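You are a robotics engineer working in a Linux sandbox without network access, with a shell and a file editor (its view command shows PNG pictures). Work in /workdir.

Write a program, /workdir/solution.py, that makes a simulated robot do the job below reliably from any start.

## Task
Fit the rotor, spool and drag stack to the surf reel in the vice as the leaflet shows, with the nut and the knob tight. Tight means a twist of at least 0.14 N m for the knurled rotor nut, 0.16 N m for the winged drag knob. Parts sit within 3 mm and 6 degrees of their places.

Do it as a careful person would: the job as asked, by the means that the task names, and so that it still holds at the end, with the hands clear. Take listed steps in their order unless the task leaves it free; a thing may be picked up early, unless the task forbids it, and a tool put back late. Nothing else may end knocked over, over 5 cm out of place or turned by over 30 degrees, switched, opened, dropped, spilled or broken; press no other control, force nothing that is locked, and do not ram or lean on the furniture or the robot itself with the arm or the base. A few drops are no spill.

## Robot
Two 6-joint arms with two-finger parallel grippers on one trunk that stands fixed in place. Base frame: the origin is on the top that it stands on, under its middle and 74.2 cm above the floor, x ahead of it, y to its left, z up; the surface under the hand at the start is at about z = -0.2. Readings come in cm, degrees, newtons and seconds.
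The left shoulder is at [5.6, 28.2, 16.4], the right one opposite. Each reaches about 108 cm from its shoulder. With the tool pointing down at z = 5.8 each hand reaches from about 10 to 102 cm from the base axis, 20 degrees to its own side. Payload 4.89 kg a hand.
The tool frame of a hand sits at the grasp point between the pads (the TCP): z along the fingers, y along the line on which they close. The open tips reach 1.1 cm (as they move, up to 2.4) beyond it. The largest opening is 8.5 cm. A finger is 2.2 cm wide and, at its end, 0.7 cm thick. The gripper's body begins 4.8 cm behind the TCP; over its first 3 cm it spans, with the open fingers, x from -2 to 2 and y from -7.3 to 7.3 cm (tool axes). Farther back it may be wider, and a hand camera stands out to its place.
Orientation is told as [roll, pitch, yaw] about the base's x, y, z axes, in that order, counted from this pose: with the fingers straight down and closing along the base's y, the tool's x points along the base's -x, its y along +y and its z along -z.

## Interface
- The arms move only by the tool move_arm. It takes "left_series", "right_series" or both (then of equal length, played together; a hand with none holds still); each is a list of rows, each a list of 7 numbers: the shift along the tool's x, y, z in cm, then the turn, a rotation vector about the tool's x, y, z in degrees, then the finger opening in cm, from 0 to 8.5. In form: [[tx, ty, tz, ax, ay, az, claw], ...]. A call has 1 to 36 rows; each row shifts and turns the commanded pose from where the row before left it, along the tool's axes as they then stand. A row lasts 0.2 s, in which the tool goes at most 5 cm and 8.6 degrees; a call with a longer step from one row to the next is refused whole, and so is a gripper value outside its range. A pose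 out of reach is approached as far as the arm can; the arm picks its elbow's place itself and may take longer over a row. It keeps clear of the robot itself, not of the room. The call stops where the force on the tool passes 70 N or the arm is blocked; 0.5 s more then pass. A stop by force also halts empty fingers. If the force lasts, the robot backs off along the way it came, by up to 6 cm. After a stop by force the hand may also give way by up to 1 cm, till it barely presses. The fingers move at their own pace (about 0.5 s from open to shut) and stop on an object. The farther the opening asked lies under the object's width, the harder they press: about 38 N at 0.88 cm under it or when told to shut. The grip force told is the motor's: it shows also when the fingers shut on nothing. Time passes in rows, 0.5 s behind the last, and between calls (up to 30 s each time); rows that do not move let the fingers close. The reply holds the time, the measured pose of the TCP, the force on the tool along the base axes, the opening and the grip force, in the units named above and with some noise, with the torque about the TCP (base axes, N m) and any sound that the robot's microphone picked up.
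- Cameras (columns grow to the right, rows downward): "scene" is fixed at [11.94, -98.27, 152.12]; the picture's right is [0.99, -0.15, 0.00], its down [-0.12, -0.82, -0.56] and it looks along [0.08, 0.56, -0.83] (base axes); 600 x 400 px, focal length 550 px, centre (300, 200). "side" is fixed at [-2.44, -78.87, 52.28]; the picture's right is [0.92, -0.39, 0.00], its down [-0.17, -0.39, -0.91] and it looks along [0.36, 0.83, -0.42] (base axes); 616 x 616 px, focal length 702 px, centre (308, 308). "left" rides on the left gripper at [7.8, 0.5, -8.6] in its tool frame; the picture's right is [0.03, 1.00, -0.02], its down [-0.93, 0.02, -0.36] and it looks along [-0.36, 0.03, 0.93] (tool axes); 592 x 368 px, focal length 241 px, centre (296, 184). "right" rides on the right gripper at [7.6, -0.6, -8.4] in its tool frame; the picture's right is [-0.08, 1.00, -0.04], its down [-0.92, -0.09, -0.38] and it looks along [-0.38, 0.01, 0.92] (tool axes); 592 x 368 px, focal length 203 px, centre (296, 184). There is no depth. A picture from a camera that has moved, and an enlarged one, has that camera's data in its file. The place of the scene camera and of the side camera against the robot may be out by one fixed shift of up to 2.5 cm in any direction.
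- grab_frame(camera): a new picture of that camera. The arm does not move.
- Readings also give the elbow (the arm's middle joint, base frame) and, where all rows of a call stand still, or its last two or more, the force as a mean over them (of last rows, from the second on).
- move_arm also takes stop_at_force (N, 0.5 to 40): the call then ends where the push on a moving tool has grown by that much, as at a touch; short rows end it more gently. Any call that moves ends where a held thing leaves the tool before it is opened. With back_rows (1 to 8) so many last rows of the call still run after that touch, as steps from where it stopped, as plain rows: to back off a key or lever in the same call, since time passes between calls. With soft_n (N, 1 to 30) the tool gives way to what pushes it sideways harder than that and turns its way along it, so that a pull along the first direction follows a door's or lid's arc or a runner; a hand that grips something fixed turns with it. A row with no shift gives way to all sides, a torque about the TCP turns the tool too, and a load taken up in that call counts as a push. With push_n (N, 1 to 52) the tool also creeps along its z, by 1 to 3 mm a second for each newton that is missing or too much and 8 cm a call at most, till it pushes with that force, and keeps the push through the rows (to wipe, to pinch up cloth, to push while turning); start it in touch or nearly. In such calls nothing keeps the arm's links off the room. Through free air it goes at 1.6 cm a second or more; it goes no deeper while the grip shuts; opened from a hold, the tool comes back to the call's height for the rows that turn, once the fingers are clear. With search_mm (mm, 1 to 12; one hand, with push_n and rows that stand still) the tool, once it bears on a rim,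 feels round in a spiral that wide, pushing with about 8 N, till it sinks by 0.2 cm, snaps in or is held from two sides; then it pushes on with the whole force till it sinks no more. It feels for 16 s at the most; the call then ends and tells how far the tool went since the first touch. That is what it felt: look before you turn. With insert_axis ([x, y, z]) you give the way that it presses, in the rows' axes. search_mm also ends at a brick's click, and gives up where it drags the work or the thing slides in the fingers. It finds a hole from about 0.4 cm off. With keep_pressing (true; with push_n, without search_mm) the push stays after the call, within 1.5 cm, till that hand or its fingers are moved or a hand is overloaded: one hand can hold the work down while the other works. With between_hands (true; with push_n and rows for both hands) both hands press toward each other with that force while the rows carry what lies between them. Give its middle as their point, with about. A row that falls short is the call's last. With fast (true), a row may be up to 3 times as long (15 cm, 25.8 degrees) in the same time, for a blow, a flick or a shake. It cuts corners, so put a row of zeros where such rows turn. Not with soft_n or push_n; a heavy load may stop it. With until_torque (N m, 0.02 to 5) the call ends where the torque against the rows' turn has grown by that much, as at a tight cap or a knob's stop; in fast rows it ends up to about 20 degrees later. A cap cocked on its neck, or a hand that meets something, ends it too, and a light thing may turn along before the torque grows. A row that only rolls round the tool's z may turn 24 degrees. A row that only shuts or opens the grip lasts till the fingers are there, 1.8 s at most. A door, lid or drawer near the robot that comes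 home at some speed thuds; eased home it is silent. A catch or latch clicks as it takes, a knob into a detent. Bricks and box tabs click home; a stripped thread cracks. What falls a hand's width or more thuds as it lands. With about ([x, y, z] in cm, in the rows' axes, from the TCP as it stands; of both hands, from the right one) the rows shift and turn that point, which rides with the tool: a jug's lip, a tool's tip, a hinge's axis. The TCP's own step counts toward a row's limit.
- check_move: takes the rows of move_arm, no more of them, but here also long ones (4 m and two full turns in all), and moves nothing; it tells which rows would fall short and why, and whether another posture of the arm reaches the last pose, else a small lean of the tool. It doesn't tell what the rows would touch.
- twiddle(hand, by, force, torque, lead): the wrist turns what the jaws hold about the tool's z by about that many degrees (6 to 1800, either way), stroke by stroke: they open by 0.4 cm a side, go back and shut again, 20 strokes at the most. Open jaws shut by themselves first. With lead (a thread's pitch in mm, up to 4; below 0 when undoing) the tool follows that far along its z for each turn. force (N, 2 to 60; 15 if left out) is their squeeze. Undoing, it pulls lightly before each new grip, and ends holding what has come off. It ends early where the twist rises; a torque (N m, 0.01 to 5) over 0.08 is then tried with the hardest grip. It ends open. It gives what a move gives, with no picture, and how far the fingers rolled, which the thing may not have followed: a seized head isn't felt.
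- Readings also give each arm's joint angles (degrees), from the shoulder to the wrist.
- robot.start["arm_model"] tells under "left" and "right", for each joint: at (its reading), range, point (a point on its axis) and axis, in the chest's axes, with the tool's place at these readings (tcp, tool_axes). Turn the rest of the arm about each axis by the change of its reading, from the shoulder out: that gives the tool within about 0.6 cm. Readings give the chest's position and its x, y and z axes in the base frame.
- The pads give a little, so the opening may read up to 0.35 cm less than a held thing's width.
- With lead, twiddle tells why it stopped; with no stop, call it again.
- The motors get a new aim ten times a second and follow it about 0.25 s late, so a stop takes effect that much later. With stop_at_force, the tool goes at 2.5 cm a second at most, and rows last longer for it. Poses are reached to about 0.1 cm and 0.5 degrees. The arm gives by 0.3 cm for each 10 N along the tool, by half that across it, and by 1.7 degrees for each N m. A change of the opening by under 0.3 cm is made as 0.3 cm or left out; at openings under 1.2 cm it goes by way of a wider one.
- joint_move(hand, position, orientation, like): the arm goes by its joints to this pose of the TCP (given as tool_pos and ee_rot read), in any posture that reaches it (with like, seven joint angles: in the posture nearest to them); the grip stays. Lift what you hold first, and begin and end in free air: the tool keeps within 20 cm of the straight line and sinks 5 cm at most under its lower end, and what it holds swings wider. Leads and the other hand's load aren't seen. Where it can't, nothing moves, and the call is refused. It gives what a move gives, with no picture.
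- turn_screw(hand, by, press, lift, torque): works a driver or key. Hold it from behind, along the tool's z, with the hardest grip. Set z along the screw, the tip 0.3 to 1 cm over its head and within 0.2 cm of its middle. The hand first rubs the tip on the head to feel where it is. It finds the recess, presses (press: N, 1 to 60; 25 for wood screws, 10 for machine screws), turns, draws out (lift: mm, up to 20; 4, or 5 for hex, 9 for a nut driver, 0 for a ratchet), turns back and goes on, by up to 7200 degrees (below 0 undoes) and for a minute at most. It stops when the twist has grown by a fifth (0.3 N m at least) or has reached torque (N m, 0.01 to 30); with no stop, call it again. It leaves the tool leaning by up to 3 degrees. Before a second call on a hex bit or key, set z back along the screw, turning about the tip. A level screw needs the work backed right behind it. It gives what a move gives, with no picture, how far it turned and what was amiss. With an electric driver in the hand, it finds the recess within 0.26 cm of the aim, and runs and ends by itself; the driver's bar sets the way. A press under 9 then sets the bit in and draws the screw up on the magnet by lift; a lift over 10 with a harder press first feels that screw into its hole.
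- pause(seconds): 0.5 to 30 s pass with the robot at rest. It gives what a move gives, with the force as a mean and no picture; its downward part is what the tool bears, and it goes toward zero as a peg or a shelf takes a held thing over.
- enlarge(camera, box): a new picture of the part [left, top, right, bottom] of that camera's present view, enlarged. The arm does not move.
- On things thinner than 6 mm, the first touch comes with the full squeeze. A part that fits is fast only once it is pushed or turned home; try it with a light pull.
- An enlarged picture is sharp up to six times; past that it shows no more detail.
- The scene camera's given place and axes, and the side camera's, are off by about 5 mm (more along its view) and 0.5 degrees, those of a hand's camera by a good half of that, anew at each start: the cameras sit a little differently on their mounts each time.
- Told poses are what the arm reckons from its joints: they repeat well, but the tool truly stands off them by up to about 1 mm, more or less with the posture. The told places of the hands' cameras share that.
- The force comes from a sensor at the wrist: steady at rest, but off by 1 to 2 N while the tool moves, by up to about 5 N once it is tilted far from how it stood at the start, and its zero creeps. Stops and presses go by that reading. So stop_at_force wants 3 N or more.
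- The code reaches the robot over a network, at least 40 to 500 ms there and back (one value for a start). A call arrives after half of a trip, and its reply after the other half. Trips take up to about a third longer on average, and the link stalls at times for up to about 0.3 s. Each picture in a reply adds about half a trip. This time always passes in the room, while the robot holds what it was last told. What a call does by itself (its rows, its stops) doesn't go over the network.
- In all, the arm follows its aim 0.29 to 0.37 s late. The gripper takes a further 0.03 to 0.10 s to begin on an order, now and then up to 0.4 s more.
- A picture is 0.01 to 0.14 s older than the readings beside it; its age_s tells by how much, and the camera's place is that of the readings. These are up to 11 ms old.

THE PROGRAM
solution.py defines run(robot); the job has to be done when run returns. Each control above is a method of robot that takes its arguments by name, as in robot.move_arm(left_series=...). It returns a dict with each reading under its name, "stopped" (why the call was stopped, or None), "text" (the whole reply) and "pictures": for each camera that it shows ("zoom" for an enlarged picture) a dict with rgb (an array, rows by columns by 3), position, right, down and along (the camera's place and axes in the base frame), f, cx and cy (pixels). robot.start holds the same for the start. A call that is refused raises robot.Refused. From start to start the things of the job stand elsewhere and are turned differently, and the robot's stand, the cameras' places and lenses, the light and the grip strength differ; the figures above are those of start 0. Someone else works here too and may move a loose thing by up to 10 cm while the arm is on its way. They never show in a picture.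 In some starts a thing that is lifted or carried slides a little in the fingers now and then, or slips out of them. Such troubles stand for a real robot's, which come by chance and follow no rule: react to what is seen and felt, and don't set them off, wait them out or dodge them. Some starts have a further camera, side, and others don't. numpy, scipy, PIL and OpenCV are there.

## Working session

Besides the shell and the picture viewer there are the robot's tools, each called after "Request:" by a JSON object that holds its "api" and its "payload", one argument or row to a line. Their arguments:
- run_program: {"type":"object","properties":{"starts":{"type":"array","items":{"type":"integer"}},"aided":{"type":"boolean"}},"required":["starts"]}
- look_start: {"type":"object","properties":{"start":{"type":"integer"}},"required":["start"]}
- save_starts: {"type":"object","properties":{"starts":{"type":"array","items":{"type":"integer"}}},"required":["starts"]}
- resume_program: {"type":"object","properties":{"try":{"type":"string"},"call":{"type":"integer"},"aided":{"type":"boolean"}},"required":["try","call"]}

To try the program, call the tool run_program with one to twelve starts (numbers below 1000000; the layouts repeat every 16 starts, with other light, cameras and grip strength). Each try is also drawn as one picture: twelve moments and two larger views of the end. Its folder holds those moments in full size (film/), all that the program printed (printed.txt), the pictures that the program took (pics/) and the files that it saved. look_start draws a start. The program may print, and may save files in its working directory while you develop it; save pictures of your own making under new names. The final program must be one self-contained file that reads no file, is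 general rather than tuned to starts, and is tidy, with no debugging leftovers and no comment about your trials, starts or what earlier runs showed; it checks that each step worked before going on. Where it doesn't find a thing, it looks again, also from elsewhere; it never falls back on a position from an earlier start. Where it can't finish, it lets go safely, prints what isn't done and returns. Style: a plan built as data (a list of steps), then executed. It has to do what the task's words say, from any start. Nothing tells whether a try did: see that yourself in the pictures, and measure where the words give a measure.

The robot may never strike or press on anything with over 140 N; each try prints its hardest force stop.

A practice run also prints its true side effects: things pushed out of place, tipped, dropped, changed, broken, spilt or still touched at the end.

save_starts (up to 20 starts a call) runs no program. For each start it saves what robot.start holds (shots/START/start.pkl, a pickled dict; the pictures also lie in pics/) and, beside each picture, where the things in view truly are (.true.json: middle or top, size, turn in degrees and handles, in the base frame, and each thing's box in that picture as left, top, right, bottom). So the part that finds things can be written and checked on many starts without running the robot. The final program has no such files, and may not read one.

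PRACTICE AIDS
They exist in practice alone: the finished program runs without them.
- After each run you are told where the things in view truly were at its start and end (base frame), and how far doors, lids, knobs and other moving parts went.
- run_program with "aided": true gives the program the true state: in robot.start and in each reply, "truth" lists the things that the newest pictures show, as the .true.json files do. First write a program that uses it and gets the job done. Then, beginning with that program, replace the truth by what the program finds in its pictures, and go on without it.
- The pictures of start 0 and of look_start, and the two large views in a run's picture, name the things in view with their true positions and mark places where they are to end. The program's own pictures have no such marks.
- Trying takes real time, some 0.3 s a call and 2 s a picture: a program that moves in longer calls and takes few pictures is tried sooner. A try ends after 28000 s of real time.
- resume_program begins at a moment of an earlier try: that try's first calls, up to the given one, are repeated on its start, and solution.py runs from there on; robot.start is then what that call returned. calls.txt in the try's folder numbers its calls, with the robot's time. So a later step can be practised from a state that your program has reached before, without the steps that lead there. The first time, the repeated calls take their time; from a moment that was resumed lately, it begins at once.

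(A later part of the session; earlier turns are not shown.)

```bash
cd /workdir; cat src/a_geometry.py src/b1_shapes.py src/b2_parts.py
```

```text
"""Assembles the surf reel in the vice in the order of its leaflet.

Lengths are in cm, angles in degrees, poses are 4 x 4 matrices in the base frame.
A part's own frame has its origin in the middle of its foot and z along its bore.
"""
import contextlib
import itertools
from dataclasses import dataclass, field, replace
from functools import cache, cached_property

import cv2
import numpy as np
from scipy import ndimage
from scipy.optimize import least_squares
from scipy.spatial.distance import cdist
from scipy.spatial.transform import Rotation

X, Y, Z = np.eye(3)
WIDE_OPEN = 8.5
AMPLE = 4.0   # a gap beyond which more room is of no use
ROOMY = 2.2   # the gap that a hand keeps while it moves fast
TOUCH = 4.5   # the force (N) at which a careful move stops


class Trouble(Exception):
    """A step did not work out as it should."""


class Lost(Trouble):
    """A part is not where it was, or not in the fingers."""


# ---------------------------------------------------------------- geometry

def norm(v):
    return np.linalg.norm(v, axis=-1)


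def unit(v):
    return v / (np.linalg.norm(v, axis=-1, keepdims=True) + 1e-12)


def wrap(degrees, period=360):
    return (degrees + period / 2) % period - period / 2


def heading(v):
    return np.degrees(np.arctan2(v[1], v[0]))


def angle_between(a, b):
    return np.degrees(np.arctan2(norm(np.cross(a, b)), a @ b))


def level(degrees):
    """Level unit vectors with these headings."""
    a = np.radians(degrees)
    return np.stack([np.cos(a), np.sin(a), 0 * a], -1)


def shift(v):
    pose = np.eye(4)
    pose[:3, 3] = v
    return pose


def turn(rotvec):
    pose = np.eye(4)
    pose[:3, :3] = cv2.Rodrigues(np.radians(np.asarray(rotvec, float)))[0]
    return pose


def frame(x, y, z, origin):
    pose = np.eye(4)
    pose[:3] = np.stack([x, y, z, origin], 1)
    return pose


def swivel(a, b):
    """The shortest turn that takes one direction to another."""
    return turn(unit(np.cross(a, b)) * angle_between(a, b))


def rotvec_of(pose):
    return Rotation.from_matrix(pose[:3, :3]).as_rotvec(degrees=True)


def place(pose):
    return pose[:3, 3]


def tilt_of(pose):
    return angle_between(Z, pose[:3, 2])


def inverse(pose):
    return np.linalg.inv(pose)


def carry(pose, points):
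    return points @ pose[:3, :3].T + pose[:3, 3]


def grid(*axes):
    return np.stack(np.meshgrid(*axes, indexing="ij"), -1)


def hand_down(position, yaw=0.0):
    """The pose of a tool that points straight down."""
    return shift(position) @ turn(Z * yaw) @ np.diag([-1.0, 1, -1, 1])


# ---------------------------------------------------------------- shapes, as rows of balls (x, y, z, radius)

def balls(points, radius):
    points = np.reshape(points, (-1, 3))
    return np.c_[points, np.full(len(points), radius)]


def rod(start, end, radius):
    return balls(np.linspace(start, end, int(norm(np.subtract(end, start)) / (0.7 * radius)) + 2), radius)


def block(*bounds, ball=0.3):
    points = grid(*(np.linspace(low + ball, high - ball, int((high - low) / (2.5 * ball)) + 1) for low, high in bounds))
    surface = np.ones(points.shape[:3], bool)
    surface[1:-1, 1:-1, :-1] = False
    return balls(points[surface], ball)


def drum(radius, low, high):
    ball = min(0.4, (high - low) / 2)
    rim = level(np.arange(0, 360, 35 / radius)) * (radius - ball)
    return balls([rim + Z * z for z in np.linspace(low + ball, high - ball, int(high - low) + 2)], ball)


def moved(pose, shape):
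    return np.c_[carry(pose, shape[:, :3]), shape[:, 3]]


def swollen(shape, margin):
    return shape + [0, 0, 0, margin]


def corners_of(boxes):
    return boxes[:, np.arange(3), grid(*[(0, 1)] * 3).reshape(-1, 3)]


def bounds_of(shape):
    return np.c_[(shape[:, :3] - shape[:, 3:]).min(0), (shape[:, :3] + shape[:, 3:]).max(0)]


def gap_between(shape, other):
    return np.min(cdist(shape[:, :3], other[:, :3]) - shape[:, 3:] - other[:, 3], initial=AMPLE)


def gaps_to_boxes(boxes, pose, shape):
    """The gaps between a shape's nearer balls and boxes that stand at this pose, each (low, high) along x, y and z."""
    local = moved(inverse(pose), shape)
    beyond = np.maximum(boxes[..., 0].min(0) - local[:, :3], local[:, :3] - boxes[..., 1].max(0))
    local = local[beyond.max(1) - local[:, 3] < AMPLE]
    outside = np.abs(local[:, None, :3] - boxes.mean(2)) - np.ptp(boxes, axis=2) / 2
    return np.min(norm(np.maximum(outside, 0)) + np.minimum(outside.max(2), 0) - local[:, 3:], axis=1)


def finger_reach(opening):
    """How far the fingertips stand beyond the TCP; they swing forward on an arc as they shut."""
    return np.sqrt(5.71 ** 2 - ((opening - 1.27) / 2) ** 2) - 3.27


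def finger_boxes(opening):
    """Boxes round the fingers and their links in the tool's frame, the two pads first."""
    pad, tip = opening / 2, finger_reach(opening)
    one = np.array([[(-1.1, 1.1), (pad, pad + 0.7), (tip - 3.8, tip)],
                    [(-0.9, 0.9), (pad, pad + 1.4), (tip - 4.2, tip - 0.7)],
                    [(-1.9, 1.9), (pad, pad + 3.2), (tip - 6.5, tip - 4.2)],
                    [(-2.0, 2.0), (0, 4.8 + 0.6 * pad), (tip - 7.8, tip - 6.5)],
                    [(-2.0, 2.0), (0, 6.2 + 0.26 * pad), (-9.5, tip - 7.8)]])
    other = one.copy()
    other[:, 1] = -one[:, 1, ::-1]
    return np.stack([one, other], 1).reshape(-1, 3, 2)


def hand_boxes(opening):
    """Boxes round the whole hand: the fingers, the body, and the camera with its bracket."""
    body, camera = [(-3.8, 3.8), (-3.8, 3.8), (-16, -8)], [(-5.5, 10.7), (-2.2, 2.2), (-14, -7.6)]
    return np.concatenate([finger_boxes(opening), [body, camera]])


# ---------------------------------------------------------------- the parts

ALL, NEAR, FAR = 0, 1, -1


@dataclass(frozen=True)
class Edge:
    """An edge of a part: points on it, their tangents, the side on which a camera sees it, its unevenness."""
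    points: np.ndarray
    tangents: np.ndarray
    side: int = ALL
    rough: float = 0.0
    end: int = ALL   # 1 if it is seen only from the part's top end, -1 if only from its foot

    def seen_from(self, eye):
        sights = unit(eye - self.points)
        facing = (np.cross(self.tangents, Z) * sights).sum(1)
        seen = ((self.side == ALL) | (self.side * facing > 0.05)) & ((self.end == ALL) | (self.end * sights[:, 2] > 0.1))
        return self.points[seen], self.tangents[seen]


@dataclass(frozen=True)
class Flanks:
    """The two outlines of a round or oval body: points along its middle, and its radii there along x, y and z."""
    points: np.ndarray
    radii: np.ndarray
    rough: float = 0.0

    def seen_from(self, eye):
        out = self.radii * unit(self.radii * np.cross(np.gradient(self.points, axis=0), eye - self.points))
        flanks = np.array([self.points + out, self.points - out])
        return flanks.reshape(-1, 3), unit(np.gradient(flanks, axis=1)).reshape(-1, 3)


def barrel(radius, low, high, rough=0.0):
    return Flanks(np.linspace(Z * low, Z * high, int(7 * (high - low)) + 2), np.array([radius, radius, 0]), rough)


def ring(radius, height, side=ALL, rough=0.0, end=ALL):
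    out = level(np.arange(0, 360, 6 / radius ** 0.5))
    return Edge(out * radius + Z * height, np.cross(Z, out), side, rough, end)


def drum_edges(radius, low, high, under=(), over=(), rough=0.02):
    """The edges of a drum from any side. An end face that is in plain view is given by the radii of the rings on it."""
    edges = [ring(radius, low, NEAR, rough), ring(radius, high, NEAR, rough), barrel(radius, low + .05, high - .05, rough)]
    for end, height, radii in ((-1, low, under), (1, high, over)):
        edges += [ring(r, height, FAR if r == radius else ALL, rough, end) for r in radii]
    return tuple(edges)


def curve(points, side=ALL, rough=0.0):
    return Edge(points, unit(np.gradient(points, axis=0)), side, rough)


def rotor_arm(side):
    end = level(np.arange(0, 360, 15)) * [.65, .34, 0] + [0, 3.76 * side, 5.4]
    middles = np.linspace([0, 3.72 * side, 2], [0, 3.76 * side, 5.3], 25)
    return Flanks(middles, np.linspace([.93, .38, 0], [.65, .34, 0], 25)), curve(end, FAR)


def rectangle(x, y, middle, side):
    corners = np.array([[x, -y, 0], [x, y, 0], [-x, y, 0], [-x, -y, 0]]) + middle
    return [curve(np.linspace(a, b, int(8 * norm(b - a)))[1:-1], side) for a, b in zip(corners, np.roll(corners, -1, 0))]


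@dataclass(frozen=True)
class Colour:
    """A range of colours: the hue with its spread, and bounds for saturation and brightness."""
    hue: float = 0
    spread: float = 180
    saturation: tuple = (0, 1)
    brightness: tuple = (30, 1000)

    def likeness(self, hsv):
        """1 for colours in the range, falling off to 0 outside it."""
        hue, saturation, brightness = np.moveaxis(hsv, -1, 0)
        off = (np.maximum(np.abs(wrap(hue - self.hue)) - self.spread, 0) / 6,
               (saturation - np.clip(saturation, *self.saturation)) / 0.08,
               (brightness - np.clip(brightness, *self.brightness)) / 20)
        return np.exp(-sum(v ** 2 for v in off))


RED = Colour(0, 12, (.6, 1))
ORANGE = Colour(10, 14, (.42, 1))
COPPER = Colour(30, 8, (.42, 1))
GOLD = Colour(45, 13, (.25, 1))
LIME = Colour(66, 10, (.35, 1))
GREEN = Colour(150, 20, (.3, 1))
BLUE = Colour(226, 20, (.3, 1))
BLACK = Colour(saturation=(0, .35), brightness=(0, 85))
DARK = Colour(saturation=(0, .35), brightness=(0, 110))
SILVER = Colour(saturation=(0, .16), brightness=(95, 1000))
PALE = Colour(saturation=(0, .2))
SEAL = Colour(345, 40, (.1, 1))


@dataclass(frozen=True)
class Band:
    """A flat ring of one colour on a part."""
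    inner: float
    outer: float
    height: float
    colour: Colour

    def seen_from(self, _):
        return np.concatenate([ring(radius, self.height).points for radius in np.linspace(self.inner, self.outer, 5)[1:-1]])


@dataclass(frozen=True)
class Belt:
    """A stretch of one colour round a part's side."""
    outer: float
    low: float
    high: float
    colour: Colour

    def seen_from(self, eye):
        points = np.concatenate([ring(self.outer, height).points for height in np.linspace(self.low, self.high, 5)[1:-1]])
        return points[unit(points[:, :2]) @ unit(eye[:2]) > 0.5]


@dataclass(frozen=True)
class Grip:
    """A way to hold a part: its width there, the heights between which the fingertips end, the hand's turns."""
    width: float
    low: float
    high: float = np.inf
    yaws: tuple = tuple(range(0, 360, 10))
    aside: tuple = (0, 0)
    demerit: float = 0.0
    floor: float = -0.47   # how low the corners of slanting pads may come
    ahead: float = 0.5     # how far towards those corners the hold may be

    def tool(self, yaw, tilt, floor):
        """The tool's pose in the part's frame, or None if the fingertips cannot get low enough above this floor."""
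        ahead = np.clip(tilt / 40, -self.ahead, self.ahead)
        height = max(self.low, max(floor, self.floor) + (1.1 - abs(ahead)) * abs(np.sin(np.radians(tilt))))
        if height > self.high:
            return None
        return hand_down([*self.aside, height], yaw) @ turn(Y * tilt) @ shift([ahead, 0, -finger_reach(self.width)])


class Pinch(Grip):
    """A hold on a thin part that lies flat, where only the low corners of slanting pads get down beside it."""

    def tool(self, yaw, tilt, floor):
        if floor < -0.3 or not 30 <= abs(tilt) <= 40:
            return None
        return hand_down(Z * self.low, yaw) @ turn(Y * tilt) @ shift([np.sign(tilt), 0, -finger_reach(self.width)])


class Dab(Grip):
    """Shut fingertips set on top of a part, to drag it out of a place where they cannot get round it."""

    def tool(self, yaw, tilt, floor):
        return hand_down([*self.aside, self.low], yaw) @ turn(Y * tilt) @ shift([np.sign(tilt), 0, -finger_reach(0)])


@dataclass(frozen=True, eq=False)
class Part:
    name: str
    radius: float
    height: float
    edges: tuple
    bands: tuple = ()
    grips: tuple = ()
    shape: np.ndarray = None
    yaws: tuple = (0,)           # the turns about its bore in which it looks different
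    telltales: tuple = ()        # further bands on it or round it, which tell it from things of like look
    recognised_at: float = .56   # how well outline and colours together have to match
    stance: np.ndarray = field(default_factory=lambda: np.eye(4))   # the frame of edges and bands in this one
    swing: float = 90            # by how much it has to be turned to come to rest nearer to upright

    @property
    def toppled(self):
        return tilt_of(self.stance) > 0

    @property
    def on_its_side(self):
        return 0 < tilt_of(self.stance) < 170

    @property
    def footing(self):
        """Half the width of what it stands on."""
        return 0.5 if self.on_its_side else self.bands[0].outer

    def lying(self, middle, edges, bands, holds, width=None, tilt=90, swing=90):
        """The part on its side, with its middle at this height, as a thing of its own whose frame stands upright."""
        stance = shift(Z * middle) @ turn(Y * tilt) @ shift(-Z * self.height / 2)
        grips = tuple(Grip(width or 2 * middle, z - .6, z - .25, (0, 180), (x, 0), demerit=.3 * rank)
                      for rank, (x, _, z) in enumerate(carry(stance, np.outer(holds, Z))))
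        return replace(self, radius=np.hypot(self.radius, self.height / 2), height=2 * middle, edges=edges, bands=bands,
                       grips=grips, shape=None, yaws=tuple(range(0, 360, 12)), telltales=(), stance=stance, swing=swing)

    def upturned(self, edges, bands, grip, swing=90):
        """The part upside down, as a thing of its own whose frame stands upright on the bench."""
        stance = shift(Z * self.height) @ turn(X * 180)
        return replace(self, edges=edges, bands=bands, grips=(grip,), yaws=(0,), telltales=(), stance=stance, swing=swing)

    @cached_property
    def body(self):
        return drum(self.radius, 0, self.height) if self.shape is None else self.shape

    @cached_property
    def dabs(self):
        """The dabs as far off its middle as they may be without tipping it."""
        asides = 0.75 * max(self.radius - 0.65 * self.height, 0) * level(np.arange(0, 360, 90))[:, :2]
        return tuple(Dab(0, self.height + .35, aside=aside, demerit=3.3) for aside in asides)

    def middle(self, pose):
        return carry(pose, Z * self.height / 2)


def drag_disc(name, colour, **more):
    return Part(name, 1.65, .15, (ring(1.64, .13, FAR), ring(1.64, .06, NEAR, .02), ring(.37, .13, rough=.02)),
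                (Band(.35, 1.65, .15, colour),), RIM_GRIPS, **more)


RIM_GRIPS = Grip(3.28, -.35, -.2), Grip(3.28, -.35, -.2, demerit=1.2, ahead=.8), Pinch(3.28, .2, demerit=2)
BEARING = Part(
    "pinion bearing", 1.1, .8,
    (ring(.93, .81), ring(.70, .81), ring(1.08, .8, FAR), ring(1.1, .02, NEAR)),
    (Band(.93, 1.1, .8, SILVER), Band(.7, .93, .8, SEAL), Band(.52, .7, .8, SILVER)), (Grip(2.2, .25, .55),))
CLUTCH = Part(
    "roller clutch", 1.4, 1.55,
    (ring(1.35, 1.2, rough=.05), ring(1.25, 1.2, rough=.02), ring(.75, 1.53, FAR), ring(.75, 1.2, NEAR), ring(.6, 1.55)),
    (Band(.75, 1.34, 1.2, SILVER), Band(.54, .75, 1.5, GOLD)), (Grip(2.72, .45, .8),))
HOOD = Part(
    "clutch hood", 1.9, 1.85,
    (ring(1.9, 1.78), ring(.81, 1.79, NEAR), ring(1.9, .04, NEAR), barrel(1.9, .1, 1.7)),
    (Band(.8, 1.9, 1.8, ORANGE),), (Grip(3.8, .9, 1.3),))
BAIL = Flanks(level(np.arange(-75, 76, 3)) @ [[3.84, 0, .65], Y * 4.12, Z] + [.23, 0, 5.19], np.full(3, .07), .02)
ROTOR = Part(
    "surf reel rotor", 4.3, 5.8,
    (ring(2.7, 2.04, FAR), ring(2.68, 0, NEAR), ring(.51, 1.89, NEAR), ring(.68, 2.17), BAIL,
     *rotor_arm(1), *rotor_arm(-1)),
    (Band(.58, 2.7, 2.2, BLUE),), tuple(Grip(.89, 4, 4.5, (0, 180), (0, y)) for y in (3.87, -3.87)),
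    np.concatenate([drum(2.7, 0, 2.2), rod((0, 3.8, 1), (0, 3.8, 5.3), .6), rod((0, -3.8, 1), (0, -3.8, 5.3), .6),
                    balls(BAIL.points, .15)]), tuple(range(0, 360, 10)), recognised_at=.35)
NUT = Part(
    "knurled rotor nut", 1.1, 1.4,
    (ring(1.08, 1.4, rough=.03), ring(.65, 1.4), ring(1.08, 0, NEAR, .03), barrel(1.09, .1, 1.3)),
    (Band(.58, 1.08, 1.4, GOLD),), (Grip(2.2, .5, 1),), telltales=(Band(1.55, 1.9, .8, PALE),))
CLICK = Part(
    "click wheel", 1.1, .8,
    (ring(1.05, .8, rough=.06), ring(.455, .8), ring(.33, .68, FAR)),
    (Band(.42, 1.03, .8, GREEN),), (Grip(2.2, .2, .55),))
SPOOL = Part(
    "surf reel spool", 3.05, 4.35,
    (ring(2.96, 4.16), ring(1.85, 4.35), ring(3.05, .02, NEAR), ring(.31, 2.34)),
    (Band(1.86, 2.98, 4.3, SILVER),), (Grip(5.9, 3.4, 3.8),))
CARBON = drag_disc("carbon drag disc", BLACK, telltales=(Band(1.7, 2.1, .15, Colour(brightness=(70, 1000))),))
STEEL = drag_disc("steel drag disc", SILVER)
BRONZE = drag_disc("bronze drag disc", COPPER, recognised_at=.35)
PLATE = Part(
    "pressure plate", 1.65, .6,
    (ring(1.65, .18, FAR), ring(1.65, .08, NEAR, .02), ring(.88, .58, rough=.02), ring(.38, .58, rough=.02)),
    (Band(.35, 1.65, .3, RED),), RIM_GRIPS)
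KNOB = Part(
    "winged drag knob", 2.1, 2.3,
    (ring(1.81, .95), ring(1.54, .95), ring(2.1, .79, FAR), ring(2.09, .62, NEAR), *rectangle(1.85, .47, Z * 2.22, FAR)),
    (Band(1.81, 2.1, .9, BLACK), Band(1.5, 1.81, .95, GOLD)),
    (*(Grip(.98, 1.25, 1.8, (0, 180), (x, 0), .4 * x * x, floor=1.2) for x in (0, 1, -1, 1.6, -1.6)),
     Grip(3.7, 1.25, 1.8, (90, 270), demerit=.4, floor=1.1), Grip(4.2, .35, .55, demerit=.8)),
    yaws=tuple(range(0, 180, 10)), telltales=(Band(.5, 1.3, .95, Colour(saturation=(0, .3))),), recognised_at=.3)

# How the parts look and are held when they have fallen over.
CLUTCH_RACE = drum_edges(1.36, 0, 1.2, (1.36, .62), (1.36,), rough=.04)
CLUTCH_SLEEVE = drum_edges(.75, 1.2, 1.55, (), (.75, .6))[1:]
HOOD_SHELL = drum_edges(1.9, .02, 1.78, (1.9, 1.6), (1.9, .81))
SPOOL_SIDE = (*drum_edges(3.05, 0, 1.85, (3.05, 2.75)), *drum_edges(2.96, 4.03, 4.16, (), (2.96, 1.85)),
              barrel(2.62, 2.3, 3.8, .03))
SPOOL_UNDERSIDE = ring(3.05, .02, FAR), ring(2.72, .05, NEAR, .03), ring(1.8, 2.1, rough=.03), ring(.31, 2.34)
PLATE_UNDERSIDE = drum_edges(1.65, 0, .18, (1.65, .38))
KNOB_UNDERSIDE = (ring(2.09, .62, FAR), ring(2.1, .79, NEAR), ring(1.27, 0, NEAR, .02), ring(1.27, .5, NEAR, .02),
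                  ring(.3, .13, FAR, .02))
TOPPLED = {
    BEARING: [BEARING.lying(1.1, drum_edges(1.1, 0, .8, *[(1.1, .93, .7)] * 2), (Belt(1.1, 0, .8, SILVER),), [.4])],
    CLUTCH: [CLUTCH.lying(1.38, CLUTCH_RACE + CLUTCH_SLEEVE, (Belt(1.36, 0, 1.2, SILVER),), [.6]),
             CLUTCH.upturned(CLUTCH_RACE, (Band(.75, 1.34, 0, SILVER), Band(.54, .75, 0, SILVER)), Grip(2.72, .7, 1.1))],
    HOOD: [HOOD.lying(1.9, HOOD_SHELL, (Belt(1.9, 0, 1.7, ORANGE),), [1]),
           HOOD.upturned(HOOD_SHELL, (Band(1.2, 1.9, 0, ORANGE),), Grip(3.8, .9, 1.3))],
    NUT: [NUT.lying(1.1, drum_edges(1.08, 0, 1.4, *[(1.08, .65)] * 2, .03), (Belt(1.08, 0, 1.4, GOLD),), [.7, 1])],
    CLICK: [CLICK.lying(1.1, drum_edges(1.05, 0, .8, *[(1.05, .455)] * 2, .05), (Belt(1.05, 0, .8, GREEN),), [.4, .9])],
    SPOOL: [SPOOL.lying(3, SPOOL_SIDE, (Belt(2.62, 2.3, 3.9, LIME),), [3.7], width=5.9, tilt=92),
            SPOOL.upturned(SPOOL_UNDERSIDE, (Band(2.7, 3.05, 0, GOLD),), Grip(6.1, 3.2, 3.7))],
    PLATE: [PLATE.upturned(PLATE_UNDERSIDE, (Band(.4, 1.65, 0, RED),), Grip(3.28, .25, .4, ahead=.9), swing=104)],
    KNOB: [KNOB.lying(1.26, KNOB_UNDERSIDE, (Band(.5, 2, .3, DARK),), [.7], width=4.2, tilt=137, swing=104),
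           KNOB.upturned(KNOB_UNDERSIDE, (Band(.5, 2, .3, DARK),), Grip(4.2, 1, 1.3), swing=105)],
}

# The reel's frame has its origin at the tip of the shaft and x towards the vice.
SHAFT_HEIGHT = 16.6
SHAFT = Part("shaft", 2, 0, (ring(2, -7.61), ring(1.22, -7.61), ring(.5, -7.99, NEAR), barrel(.5, -7.2, -5.3),
                             ring(.3, -3.78, NEAR), barrel(.3, -3.6, -1.3), ring(.12, 0)))
VICE = Part("vice", 0, 0, tuple(rectangle(3.4, 4.5, [10.6, 0, .6 - SHAFT_HEIGHT], ALL)))
REEL_MARKS = ((BLUE, 0, -10.6), (BLUE, 1.5, -10.6), (BLUE, 4.5, -10.3), (BLUE, 6, -9.8), (BLUE, 7.5, -9.3),
              (GOLD, 0, -6.3), (GOLD, 0, -4.8))   # colour, x, z
REEL_SHAPE = moved(shift(-Z * SHAFT_HEIGHT), np.concatenate([
    *(rod((-.5, 0, z), (1.4, 0, z), 1.9) for z in (3.4, 4.8, 6.2)), drum(2, 7, 9),                      # body
    rod((3, 0, 5.6), (9.5, 0, 7.9), .6), rod((9.5, 0, 7), (9.5, 0, 10.6), .8),                          # stem, foot
    rod((.9, -1.7, 5.4), (.9, 2.1, 5.4), .8), rod((.9, 2.4, 5.4), (.9, 3.7, 5.4), .55),                 # axle
    rod((.9, 3.8, 5.4), (-4.6, 4.8, 2.9), .35), rod((-4.6, 4.8, 2.9), (-4.6, 6, 2.9), .4),              # crank
    rod((-4.6, 7, 2.9), (-4.6, 7.5, 2.9), 1.25),                                                        # its knob
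    block((7.2, 14), (-4.5, 4.5), (0, .6)), balls(grid([8.2, 13.1], [-3.6, 3.6], [.6]), .5),            # plate, bolts
    block((8.3, 13), (-2.6, 2.6), (.6, 9)),                                                             # jaws
    rod((11.8, -3, 7), (11.8, -5, 7), .7), rod((11.8, -4.9, 4), (11.8, -4.9, 10), .35)]))               # screw
```

```bash
cd /workdir; cat src/c_vision.py src/d_bench.py
```

```text
# ---------------------------------------------------------------- pictures

BENCH_COLOUR = np.array([135, 150, 146])
COARSE = 2   # by how much a picture is shrunk for a wide search


def lookup(image, pixels):
    """The image's values at these pixel places, nought outside it."""
    flat = pixels.reshape(-1, pixels.shape[-2], 2).astype(np.float32) - 0.5
    values = cv2.remap(image, flat, None, cv2.INTER_LINEAR)
    return values.reshape(pixels.shape[:-1] + image.shape[2:])


class Picture:
    """A picture from a hand's camera, placed with that camera's present calibration."""

    def __init__(self, raw, camera, tool, opening):
        self.camera, self.tool, self.opening = camera, tool, opening
        self.rgb = np.asarray(raw["rgb"], np.uint8)
        self.size = np.array(self.rgb.shape[1::-1])
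        self.f, self.centre = raw["f"], np.array([raw["cx"], raw["cy"]])
        self.told = frame(raw["right"], raw["down"], raw["along"], raw["position"])

    @property
    def pose(self):
        return self.told @ self.camera.correction

    def project(self, points):
        local = carry(inverse(self.pose), points)
        return self.centre + self.f * local[..., :2] / np.maximum(local[..., 2:], 0.1)

    def rays(self, pixels):
        local = np.concatenate([(pixels - self.centre) / self.f, np.ones_like(pixels[..., :1])], -1)
        return unit(local @ self.pose[:3, :3].T)

    def shows(self, pixels):
        return lookup(self.unhidden, pixels) > 0

    def mask(self, shape, point):
        """Marks as hidden what this shape covers in front of the point."""
        depths = carry(inverse(self.pose), shape[:, :3])[:, 2]
        ahead = (depths > 2 * shape[:, 3] + 0.3) & (depths < carry(inverse(self.pose), point)[2] - 1.5)
        for pixel, radius in zip(self.project(shape[ahead, :3]), self.f * (shape[ahead, 3] + 0.1) / depths[ahead]):
            cv2.circle(self.unhidden, pixel.astype(int).tolist(), int(radius), 0, -1)

    @cached_property
    def unhidden(self):
        """0 where the hand's own fingers or other known things hide the view, else 1."""
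        mask = np.ones(self.rgb.shape[:2], np.uint8)
        for corners in self.project(carry(self.tool, corners_of(finger_boxes(self.opening)))):
            cv2.fillConvexPoly(mask, cv2.convexHull(corners.astype(np.int32)), 0)
        return mask

    @cached_property
    def colours(self):
        """The picture with exposure and colour cast taken out, reckoned from the pale bench in it."""
        sample = cv2.blur(self.rgb, (7, 7))[::4, ::4].reshape(-1, 3) + 1.0
        bright = sample[sample.min(1) > 0.45 * np.percentile(sample.min(1), 95)]
        green = np.log(bright[:, 1] / bright[:, 0])
        low, high = np.percentile(green, [65, 90])
        bench = np.median(bright[(green >= low) & (green <= high)], axis=0)
        return (self.rgb * (BENCH_COLOUR / bench)).astype(np.float32)

    @cached_property
    def grain(self):
        """The contrast that noise alone makes from one pixel to the next."""
        rows = self.colours[::4]
        return np.median(norm(ndimage.gaussian_filter1d(rows, 1.0, axis=1, order=1)) / (rows.mean(2) + 20))

    @cached_property
    def hsv(self):
        return cv2.cvtColor(cv2.GaussianBlur(self.colours, (0, 0), 0.7), cv2.COLOR_RGB2HSV)

    @cached_property
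    def edges(self):
        return 2.5 * cv2.GaussianBlur(edge_field(self.colours, 0.03), (0, 0), 1.0)

    @cached_property
    def coarse_edges(self):
        small = cv2.resize(self.colours, None, fx=1 / COARSE, fy=1 / COARSE, interpolation=cv2.INTER_AREA)
        shown = cv2.resize(self.unhidden, small.shape[1::-1])[..., None]
        return cv2.GaussianBlur(edge_field(small, 0.03) * shown, (0, 0), 1.2)

    def from_above(self, image, chart, height):
        """An image of this picture's size, redrawn on the chart as if all of it lay at this height."""
        corners = np.array([[0, 0], [1, 0], [0, 1]])
        origin, right, down = carry(inverse(self.pose), np.c_[chart.places(corners), np.full(3, height)])
        lens = np.array([[self.f, 0, self.centre[0] - 0.5], [0, self.f, self.centre[1] - 0.5], [0, 0, 1]])
        warp = lens @ np.c_[down - origin, right - origin, origin]
        return cv2.warpPerspective(image, warp, chart.shape[::-1], flags=cv2.INTER_LINEAR | cv2.WARP_INVERSE_MAP)

    def levelled(self, target, reach):
        """The ground round the target as a camera in the same place would show it looking straight down."""
        chart, eye = Chart(target - reach, target + reach, 0.1), place(self.pose)
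        cy, cx = (eye[:2] - chart.low) / chart.cell + 0.5
        raw = dict(rgb=self.from_above(self.rgb, chart, target[2]), f=(eye[2] - target[2]) / chart.cell, cx=cx, cy=cy,
                   right=Y, down=X, along=-Z, position=eye)
        return Picture(raw, Camera(), self.tool, self.opening)


class Chart:
    """A raster over a level rectangle; its first index runs along x, its second along y."""

    def __init__(self, low, high, cell):
        self.low, self.cell = np.array(low[:2], float), cell
        self.shape = tuple(int(n) for n in (np.array(high[:2]) - self.low) / cell)

    def places(self, indices):
        return self.low + self.cell * np.asarray(indices)


def is_bare(colours):
    """Where the colours are those of the bare bench, lit or shaded."""
    red, green, blue = np.moveaxis(np.log((colours + 1) / BENCH_COLOUR), -1, 0)
    return (np.abs(green - red - 0.02) < 0.065) & (np.abs(green - blue) < 0.07) & (np.abs(green + 0.15) < 0.55)


def edge_field(colours, faint):
    """Thin edges of a picture as (cos, sin) of twice their normal's angle, up to 1 long."""
    smooth = cv2.GaussianBlur(np.log(colours + 20), (0, 0), 1.0)
    gx, gy = cv2.Sobel(smooth, -1, 1, 0) / 8, cv2.Sobel(smooth, -1, 0, 1) / 8
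    double = np.dstack([(gx * gx - gy * gy).sum(2), (2 * gx * gy).sum(2)])
    strength = np.sqrt(norm(double))
    normal = np.arctan2(double[..., 1], double[..., 0]) / 2
    step = np.dstack([np.cos(normal), np.sin(normal)])
    pixels = grid(*map(np.arange, strength.shape))[..., ::-1] + 0.5
    ridge = (strength >= lookup(strength, pixels + step)) & (strength > lookup(strength, pixels - step))
    weight = ridge * strength ** 2 / (strength ** 2 + faint ** 2)
    return (unit(double) * weight[..., None]).astype(np.float32)


# ---------------------------------------------------------------- fitting a part's edges

def outline(part, pose, picture):
    """Points on the part's visible edges (its own frame), their normals in the picture, their play in pixels."""
    eye = carry(inverse(pose @ part.stance), place(picture.pose))
    pieces = [edge.seen_from(eye) for edge in part.edges]
    points, tangents = map(np.concatenate, zip(*pieces))
    points, onward = carry(part.stance, points), carry(part.stance, points + 0.01 * tangents)
    rough = np.repeat([edge.rough for edge in part.edges], [len(piece[0]) for piece in pieces])
    pixels = picture.project(carry(pose, points))
    along = unit(picture.project(carry(pose, onward)) - pixels)
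    play = np.hypot(0.7, np.hypot(rough, 0.012) * picture.f / norm(eye))
    return points, along[:, ::-1] * [1, -1], play


def doubled(normals):
    return np.stack([normals[..., 0] ** 2 - normals[..., 1] ** 2, 2 * normals[..., 0] * normals[..., 1]], -1)


def correlate(image, kernel):
    image, kernel = np.atleast_3d(image, kernel.astype(np.float32))
    return sum(cv2.filter2D(image[..., i], -1, kernel[..., i], borderType=cv2.BORDER_CONSTANT)
               for i in range(image.shape[2]))


def slide_onto(part, pose, shifts, pictures):
    """Picks the shift of a guessed pose by which its outline lies best on the edges. Returns score and pose."""
    middle = carry(pose @ part.stance, part.edges[0].points.mean(0))
    scores = 0
    for picture in pictures:
        points, normals, _ = outline(part, pose, picture)
        offsets = np.round((picture.project(carry(pose, points)) - picture.project(middle)) / COARSE).astype(int)
        half = np.abs(offsets).max()
        kernel = np.zeros((2 * half + 1, 2 * half + 1, 2))
        np.add.at(kernel, (offsets[:, 1] + half, offsets[:, 0] + half), doubled(normals) / len(points))
        scores += lookup(correlate(picture.coarse_edges, kernel), picture.project(middle + shifts) / COARSE)
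    return scores.max(), shift(shifts.reshape(-1, 3)[scores.argmax()]) @ pose


def match_edges(part, pose, picture, reach):
    """Pairs the outline with the edges next to it. Returns a pose's misfits and the count of points tried."""
    points, normals, play = outline(part, pose, picture)
    pixels = picture.project(carry(pose, points))
    steps = np.arange(-16, 16.1, 0.5)
    lines = pixels[:, None] + normals[:, None] * steps[:, None]
    profiles = lookup(picture.colours, np.clip(lines, 1, picture.size - 1))
    slope = norm(ndimage.gaussian_filter1d(profiles, 2.0, axis=1, order=1))
    contrast = slope / (profiles.mean(2) + 20)
    crest = (slope >= np.roll(slope, 1, 1)) & (slope > np.roll(slope, -1, 1)) & (contrast > max(0.006, 1.7 * picture.grain))
    merit = crest * np.sqrt(contrast) * np.exp(-0.5 * (steps / (reach * play[:, None])) ** 2)
    index = merit[:, 1:-1].argmax(1) + 1
    rows = np.arange(len(points))
    before, at, after = (slope[rows, index + i] for i in (-1, 0, 1))
    offset = steps[index] + 0.25 * np.clip((after - before) / (2 * at - before - after + 1e-9), -1, 1)
    shown = picture.shows(pixels)
    found = (merit[rows, index] > 1e-3) & shown
    edges = pixels + normals * offset[:, None]

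    def misfit(other):
        return (((picture.project(carry(other, points)) - edges) * normals).sum(1) / play)[found]
    return misfit, max(shown.sum(), len(points) / 3)


def tamed(misfits, scale):
    """Misfits with the large ones cut down, so that stray edges weigh little."""
    return scale * np.sign(misfits) * np.sqrt(np.log1p((misfits / scale) ** 2))


def refine(part, pose, pictures, belief=lambda pose: []):
    """Fits the outline to the edges. Returns the pose and the share of the outline that lies on edges."""
    for reach in (5, 3, 2, 2):
        matches = [match_edges(part, pose, picture, reach) for picture in pictures]

        def misfits(x):
            other = pose @ shift(x[:3]) @ turn(x[3:] * 20)
            return np.concatenate([tamed(misfit(other), reach / 2) for misfit, _ in matches] + [belief(other), x])
        x = least_squares(misfits, np.zeros(6), max_nfev=12).x
        pose = pose @ shift(x[:3]) @ turn(x[3:] * 20)
    support = np.mean([np.sum(np.abs(misfit(pose)) < 1.5) / count for misfit, count in matches])
    return pose, support


def locate(part, guesses, shifts, pictures, belief=lambda pose: []):
    """Of the guesses, each with any of the shifts, the pose that the pictures bear out best, and its support."""
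    slid = sorted((slide_onto(part, guess, shifts, pictures) for guess in guesses), key=lambda fit: -fit[0])
    return max((refine(part, pose, pictures, belief) for _, pose in slid[:4]), key=lambda fit: fit[1])


def best_turn(part, pose, yaws, pictures):
    """The pose turned about its z axis by that one of the angles with which the outline lies best on the edges."""
    def merit(turned):
        outlines = [(picture, *outline(part, turned, picture)) for picture in pictures]
        return sum(np.mean(lookup(picture.edges, picture.project(carry(turned, points))) * doubled(normals))
                   for picture, points, normals, _ in outlines)
    return max((pose @ turn(Z * yaw) for yaw in yaws), key=merit)


def hunt(part, spot, reach, pictures):
    """The pose of a part that stands or leans within reach of this spot, and its support."""
    shifts = within(reach, reach, 1.1, step=0.08)
    leans = [np.eye(4)] + [turn(level(side) * tilt) for tilt in (13, 27) for side in range(0, 360, 45)]
    yaws = sorted(part.yaws, key=lambda yaw: -slide_onto(part, shift(spot) @ turn(Z * yaw), shifts, pictures)[0])
    best = locate(part, [shift(spot) @ lean @ turn(Z * yaw) for lean in leans for yaw in yaws[:3]], shifts, pictures)
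    for step in (6, 3):
        if len(part.yaws) > 1:
            best = refine(part, best_turn(part, best[0], range(360), pictures), pictures)
        nudged = [best[0] @ turn(step * axis) for axis in (X, Y, -X, -Y)]
        best = max(best, locate(part, nudged, within(0.5, 0.5, 0.3), pictures), key=lambda fit: fit[1])
    return best


def within(*reach, step=0.07):
    """A lattice of shifts that go this far either way along x, y and z."""
    return grid(*(np.linspace(-r, r, 2 * int(r / step) + 1) for r in reach))


def near(expected, spread, axes=np.eye(4)):
    """The belief that a pose is as expected, give or take a spread along and about each of these axes."""
    def belief(pose):
        change = inverse(axes) @ pose @ inverse(expected) @ axes
        return np.r_[place(change), rotvec_of(change)] / spread
    return belief


def likeness(part, pose, picture, telltales=()):
    """How well the colours at this pose are the part's, from 0 to 1."""
    pose = pose @ part.stance

    def share(band):
        pixels = picture.project(carry(pose, band.seen_from(carry(inverse(pose), place(picture.pose)))))
        shown = picture.shows(pixels)
        return np.sum(lookup(band.colour.likeness(picture.hsv), pixels) * shown) / (shown.sum() + 1)
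    return np.prod([*map(share, part.bands)]) ** (1 / len(part.bands)) * np.prod([*map(share, telltales)])


def sightings(part, picture, ground):
    """Places where a picture from straight above shows rings and colours like the part's, as (x, y, score)."""
    depth = place(picture.pose)[2] - ground - part.bands[0].height
    scale = picture.f / depth
    half = int(max(band.outer for band in part.bands) * scale) + 2
    offsets = grid(*[np.arange(-half, half + 1.0)] * 2)[..., ::-1]
    radii = {radius for band in part.bands for radius in (band.inner, band.outer)}
    rings = sum(np.clip(1 - np.abs(norm(offsets) - radius * scale), 0, 1) / radius ** 0.5 for radius in radii)
    score = correlate(picture.edges, doubled(unit(offsets)) * rings[..., None] / rings.sum())
    for band in part.bands:
        width = max((band.outer - band.inner) / 2, 0.8 / scale)
        area = np.clip(1 - np.abs(norm(offsets) / scale - (band.inner + band.outer) / 2) / width, 0, 1)
        share = correlate(band.colour.likeness(picture.hsv) * picture.unhidden, area / area.sum())
        score *= np.maximum(share, 0) ** (1 / len(part.bands))
    peaks = (score > 0.2) & (score == ndimage.maximum_filter(score, 2 * half))
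    rays = picture.rays(np.argwhere(peaks)[:, ::-1] + 0.5)
    return np.c_[place(picture.pose)[:2] - rays[:, :2] / rays[:, 2:] * depth, score[peaks]]


def novelties(before, after, ground):
    """Places where something has turned up between two pictures from the same spot above, as (x, y, score)."""
    chart, pair = Chart(place(after.pose) - 34, place(after.pose) + 34, 0.15), (before, after)
    shown = ndimage.binary_erosion(np.all([p.from_above(p.unhidden, chart, ground) for p in pair], axis=0), iterations=3)
    flats = [np.log(p.from_above(cv2.GaussianBlur(p.colours, (0, 0), 1.0), chart, ground) / 160 + 0.1) for p in pair]
    old, new = (flat - cv2.GaussianBlur(flat, (0, 0), 8) for flat in flats * shown[..., None])
    change = new - np.clip(new, cv2.erode(old, None), cv2.dilate(old, None))
    score = cv2.GaussianBlur(np.minimum(4 * np.minimum(norm(change), norm(new)), 1.2), (0, 0), 4)
    peaks = (score > 0.25) & (score == ndimage.maximum_filter(score, 31))
    return np.c_[chart.places(np.argwhere(peaks)), score[peaks]]


@dataclass
class Camera:
    """What is known of a hand's camera beyond the data that come with its pictures."""
    correction: np.ndarray = field(default_factory=lambda: np.eye(4))

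    def calibrate(self, views, tip):
        """Finds the correction with which all views of the bare shaft agree. Returns the shaft's tip, or None."""
        guesses = [shift(tip + Z * rise) for rise in (-0.8, 0, 0.8)]
        upright = near(guesses[1], [2, 2, 1, 0.2, 0.2, 0.2], guesses[1])
        marks = np.outer([0, -7.6], Z)
        seen = [view.project(carry(locate(SHAFT, guesses, within(2, 2, 0, step=0.05), [view], upright)[0], marks))
                for view in views]
        misfits = [lambda pose: np.ravel([view.project(carry(pose, marks)) for view in views]) - np.ravel(seen)]

        def all_misfits(x):
            self.correction = shift(x[:3]) @ turn(x[3:6])
            return np.concatenate([misfit(shift(x[6:])) for misfit in misfits] + [x[:6] / 0.3])
        x = np.r_[np.zeros(6), tip]
        for reach in (6, 3, 2.5, 2.5):
            x = least_squares(all_misfits, x, loss="soft_l1").x
            all_misfits(x)
            misfits = [match_edges(SHAFT, shift(x[6:]), view, reach)[0] for view in views]
        if np.mean(np.abs(all_misfits(x)) < 1.5) > 0.72:
            return x[6:]
        self.correction = np.eye(4)
        return None


# ---------------------------------------------------------------- the workplace

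BOARD = 0.8          # the thickness of a parts board, and the height of the posts on it
LEAFLET_SLOPE = 1.9
LEAFLET_HEIGHT = 27.0
LOW_THINGS = 3.0     # the height of boards, posts and trays
WORK_RADIUS = 54.0   # what lies farther from the reel belongs to another job, and may be as tall as the reel
CAMERA_POLE = np.concatenate([drum(5.8, 0, 8), block((-5, 7), (-2.6, 2.6), (8, 10.6), ball=0.6), balls((-8, 0, 12), 4.5),
                              rod((0, 0, 12), (-14.5, 0, 78), 2.5), rod((-14.5, 0, 78), (-14.5, 0, 110), 2.5)])
BACK_OF_POLE = np.array([-17.0, 0, 78])


class Bench:
    """What the pictures from above have shown of the workplace, and what has been done there since."""

    def __init__(self, parts, stand):
        self.pole, self.robots_back = moved(stand, CAMERA_POLE), carry(stand, BACK_OF_POLE)[:2]
        self.loose = list(parts)
        self.fitted = []
        self.pictures = []
        self.sightings = {part: np.empty((0, 3)) for part in parts}
        self.reel = None
        self.height = 0.0
        self.chart = Chart((-20, -90), (125, 110), 0.5)
        self.bare = np.zeros(self.chart.shape, bool)
        self.walls = np.array([[-1, 0, -self.robots_back[0] - 5]])   # till more is known: right behind, and askew
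        self.backdrop = balls([], 0)

    def find_reel(self):
        """Looks for where the pictures agree on the colours of the reel's body, stem and pinion. Tells whether they do."""
        chart = Chart((5, -50), (70, 60), 0.25)
        shares = []
        for colour, _, z in REEL_MARKS:
            seen = sum(p.from_above(np.dstack([colour.likeness(p.hsv) * p.unhidden, p.unhidden]), chart, SHAFT_HEIGHT + z)
                       for p in self.pictures)
            shares.append(np.sqrt(cv2.GaussianBlur(seen[..., 0] / np.maximum(seen[..., 1], 1), (0, 0), 1.2)))
        yaws = np.arange(-180, 180, 4)
        scores = np.array([np.mean([ndimage.shift(share, -level(yaw)[:2] * x / chart.cell, order=0)
                                    for share, (_, x, _) in zip(shares, REEL_MARKS)], axis=0) for yaw in yaws])
        if scores.max() < 0.7:
            return False
        best = np.unravel_index(scores.argmax(), scores.shape)
        self.reel = shift([*chart.places(best[1:]), SHAFT_HEIGHT]) @ turn(Z * yaws[best[0]])
        return True

    def across(self):
        """The robot's axis that points most nearly from the bench's front to its back."""
        return X if self.reel is None else level(90 * round(heading(self.reel[:3, 0]) / 90))

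    def fix_reel(self, tip):
        """Takes the measured tip of the shaft, and finds the reel's exact heading by the edges of the vice."""
        self.reel = best_turn(VICE, shift(tip), heading(self.reel[:3, 0]) + np.arange(-12, 12, 0.25), self.pictures)
        self.height = tip[2] - SHAFT_HEIGHT

    def map_surroundings(self):
        """Finds the bare bench. Walls may stand at its sides and back, and leaflets rise behind the last of it."""
        layers = np.array([p.from_above(np.dstack([cv2.GaussianBlur(p.colours, (0, 0), 1.2), p.unhidden]),
                                        self.chart, self.height) for p in self.pictures])
        hidden = np.repeat(layers[..., 3:] < 0.99, 3, axis=-1)
        mosaic = np.ma.median(np.ma.array(layers[..., :3], mask=hidden), axis=0).filled(0)
        patches = ndimage.label(ndimage.binary_opening(is_bare(mosaic), np.ones((6, 6))))[0]
        self.bare = (patches > 0) & (np.bincount(patches.ravel())[patches] > 300)
        if not self.bare.any():
            raise Trouble("the bench is not to be seen")
        cells = self.chart.places(grid(*map(np.arange, self.chart.shape)))
        before_the_arms = self.bare & (cells[..., 0] > 15)
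        self.find_walls(cells[before_the_arms], mosaic[before_the_arms])

        ahead, aside = ((cells[self.bare] - place(self.reel)[:2]) @ self.reel[:2, :2]).T
        lanes = np.arange(aside.min(), aside.max(), 0.5)
        last = ndimage.grey_closing(ndimage.maximum(ahead, np.digitize(aside, lanes), np.arange(len(lanes)) + 1), 56)
        foot = np.c_[np.maximum(last + 0.5, 18), lanes, np.full(len(lanes), -SHAFT_HEIGHT)][::4]
        rises = np.arange(0, LEAFLET_HEIGHT + 1, 1.5)
        leaflets = moved(self.reel, balls([foot + [rise / LEAFLET_SLOPE, 0, rise] for rise in rises], 0.8))

        covered = cells[::5, ::5][~self.bare[::5, ::5]]
        covered = covered[self.within_walls(covered, 3) & (covered[:, 0] > 10)]
        ahead, aside = ((covered - place(self.reel)[:2]) @ self.reel[:2, :2]).T
        foreign = covered[(np.abs(aside) > WORK_RADIUS) & (np.abs(ahead) < 10)]
        piles = [np.c_[foreign, np.full(len(foreign), self.height + rise)] for rise in np.arange(3, SHAFT_HEIGHT + 2, 3)]
        self.backdrop = np.concatenate([leaflets, balls(piles, 2)])

    def find_walls(self, places, colours):
        """The bench ends where its pale surface does, or where that takes on the other tint of a wall."""
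        tints = np.log(colours[:, 1] / colours[:, 0])
        alike = np.abs(tints - np.median(tints)) < 0.025
        outward = level(heading(self.reel[:3, 0]) + np.array([-90, 0, 90]))[:, :2]
        ends = []
        for distances in outward @ places.T:
            strips = (distances - distances.min()).astype(int)
            ends.append(distances.min() + np.flatnonzero(np.bincount(strips, alike - 0.6) > 2).max(initial=0) + 0.5)
        self.walls = np.c_[outward, np.maximum(ends, outward @ self.robots_back)]

    def within_walls(self, places, margin=0.0):
        return np.all(places[:, :2] @ self.walls[:, :2].T < self.walls[:, 2] - margin, axis=1)

    def covered(self, spot, radius):
        """The share of the bench round this spot on which something lay at the survey."""
        cells = self.chart.places(grid(*map(np.arange, self.chart.shape)))
        return 1 - self.bare[norm(cells - spot[:2]) < radius + 0.5].mean()

    def open_spots(self):
        """Spots on the bare bench, each with its distance from the nearest thing that lay there at the survey."""
        room = ndimage.distance_transform_edt(self.bare)[::6, ::6] * self.chart.cell
        places = self.chart.places(6 * np.argwhere(room > 3))
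        return [(np.r_[spot, self.height], distance) for spot, distance in zip(places, room[room > 3])]

    def add_sightings(self, part, seen):
        seen = seen[self.within_walls(seen) & (norm(seen[:, :2] - place(self.reel)[:2]) < WORK_RADIUS)]
        self.sightings[part] = np.concatenate([self.sightings[part], seen])

    def note(self, picture):
        """Adds the parts that a picture from above seems to show."""
        picture.mask(np.concatenate([moved(self.reel, REEL_SHAPE), *self.fitted]), place(self.reel) - Z * 12)
        for part in set(self.loose):
            self.add_sightings(part, sightings(part, picture, self.height + BOARD))

    def expect(self, part, spot):
        self.add_sightings(part, np.array([[*spot[:2], 0.8]]))

    def forget(self, spot, radius, parts=None):
        for part in parts or self.sightings:
            self.sightings[part] = self.sightings[part][norm(self.sightings[part][:, :2] - spot[:2]) > radius]

    def leads(self, part, least):
        """The spots at which the part was sighted with at least this merit, the best first."""
        seen, leads = self.sightings[part][np.argsort(-self.sightings[part][:, 2])], []
        while len(seen):
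            same = norm(seen[:, :2] - seen[0, :2]) < 1.5
            merit = np.r_[seen[same, 2], 0, 0][:3] @ [0.6, 0.25, 0.15]
            leads.append((merit, np.r_[seen[0, :2], self.height + BOARD]))
            seen = seen[~same]
        return [spot for merit, spot in sorted(leads, key=lambda lead: -lead[0]) if merit >= least]

    def all_sighted(self):
        return all(len(self.leads(part, 0.5)) >= self.loose.count(part) for part in self.loose)

    def ground_under(self, part, pose):
        """The height of the bench or board on which the part lies, or on which its post stands."""
        lowest = pose[2, 3] - part.footing * np.sin(np.radians(tilt_of(pose)))
        return lowest - BOARD * (lowest > self.height + 1.6 * BOARD)

    def mount(self, part, pose):
        self.loose.remove(part)
        self.fitted.append(moved(pose, part.body))

    def obstacles(self, without=None):
        """All that stands on the bench, but for the part or the shaft at the given spot."""
        if self.reel is None:
            return self.backdrop
        things = [(place(self.reel), rod(-Z * 7.6, -Z * 0.3, 0.5))]
        for part in set(self.loose):
            top = part.height + BOARD * (part.height < BOARD)
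            things += [(spot, drum(part.radius, -BOARD, top)) for spot in self.leads(part, 0.3)[:self.loose.count(part)]]
        shapes = [moved(shift(spot), shape) for spot, shape in things if without is None or norm((spot - without)[:2]) > 2]
        return np.concatenate([self.backdrop, moved(self.reel, REEL_SHAPE), *self.fitted, *shapes])
```

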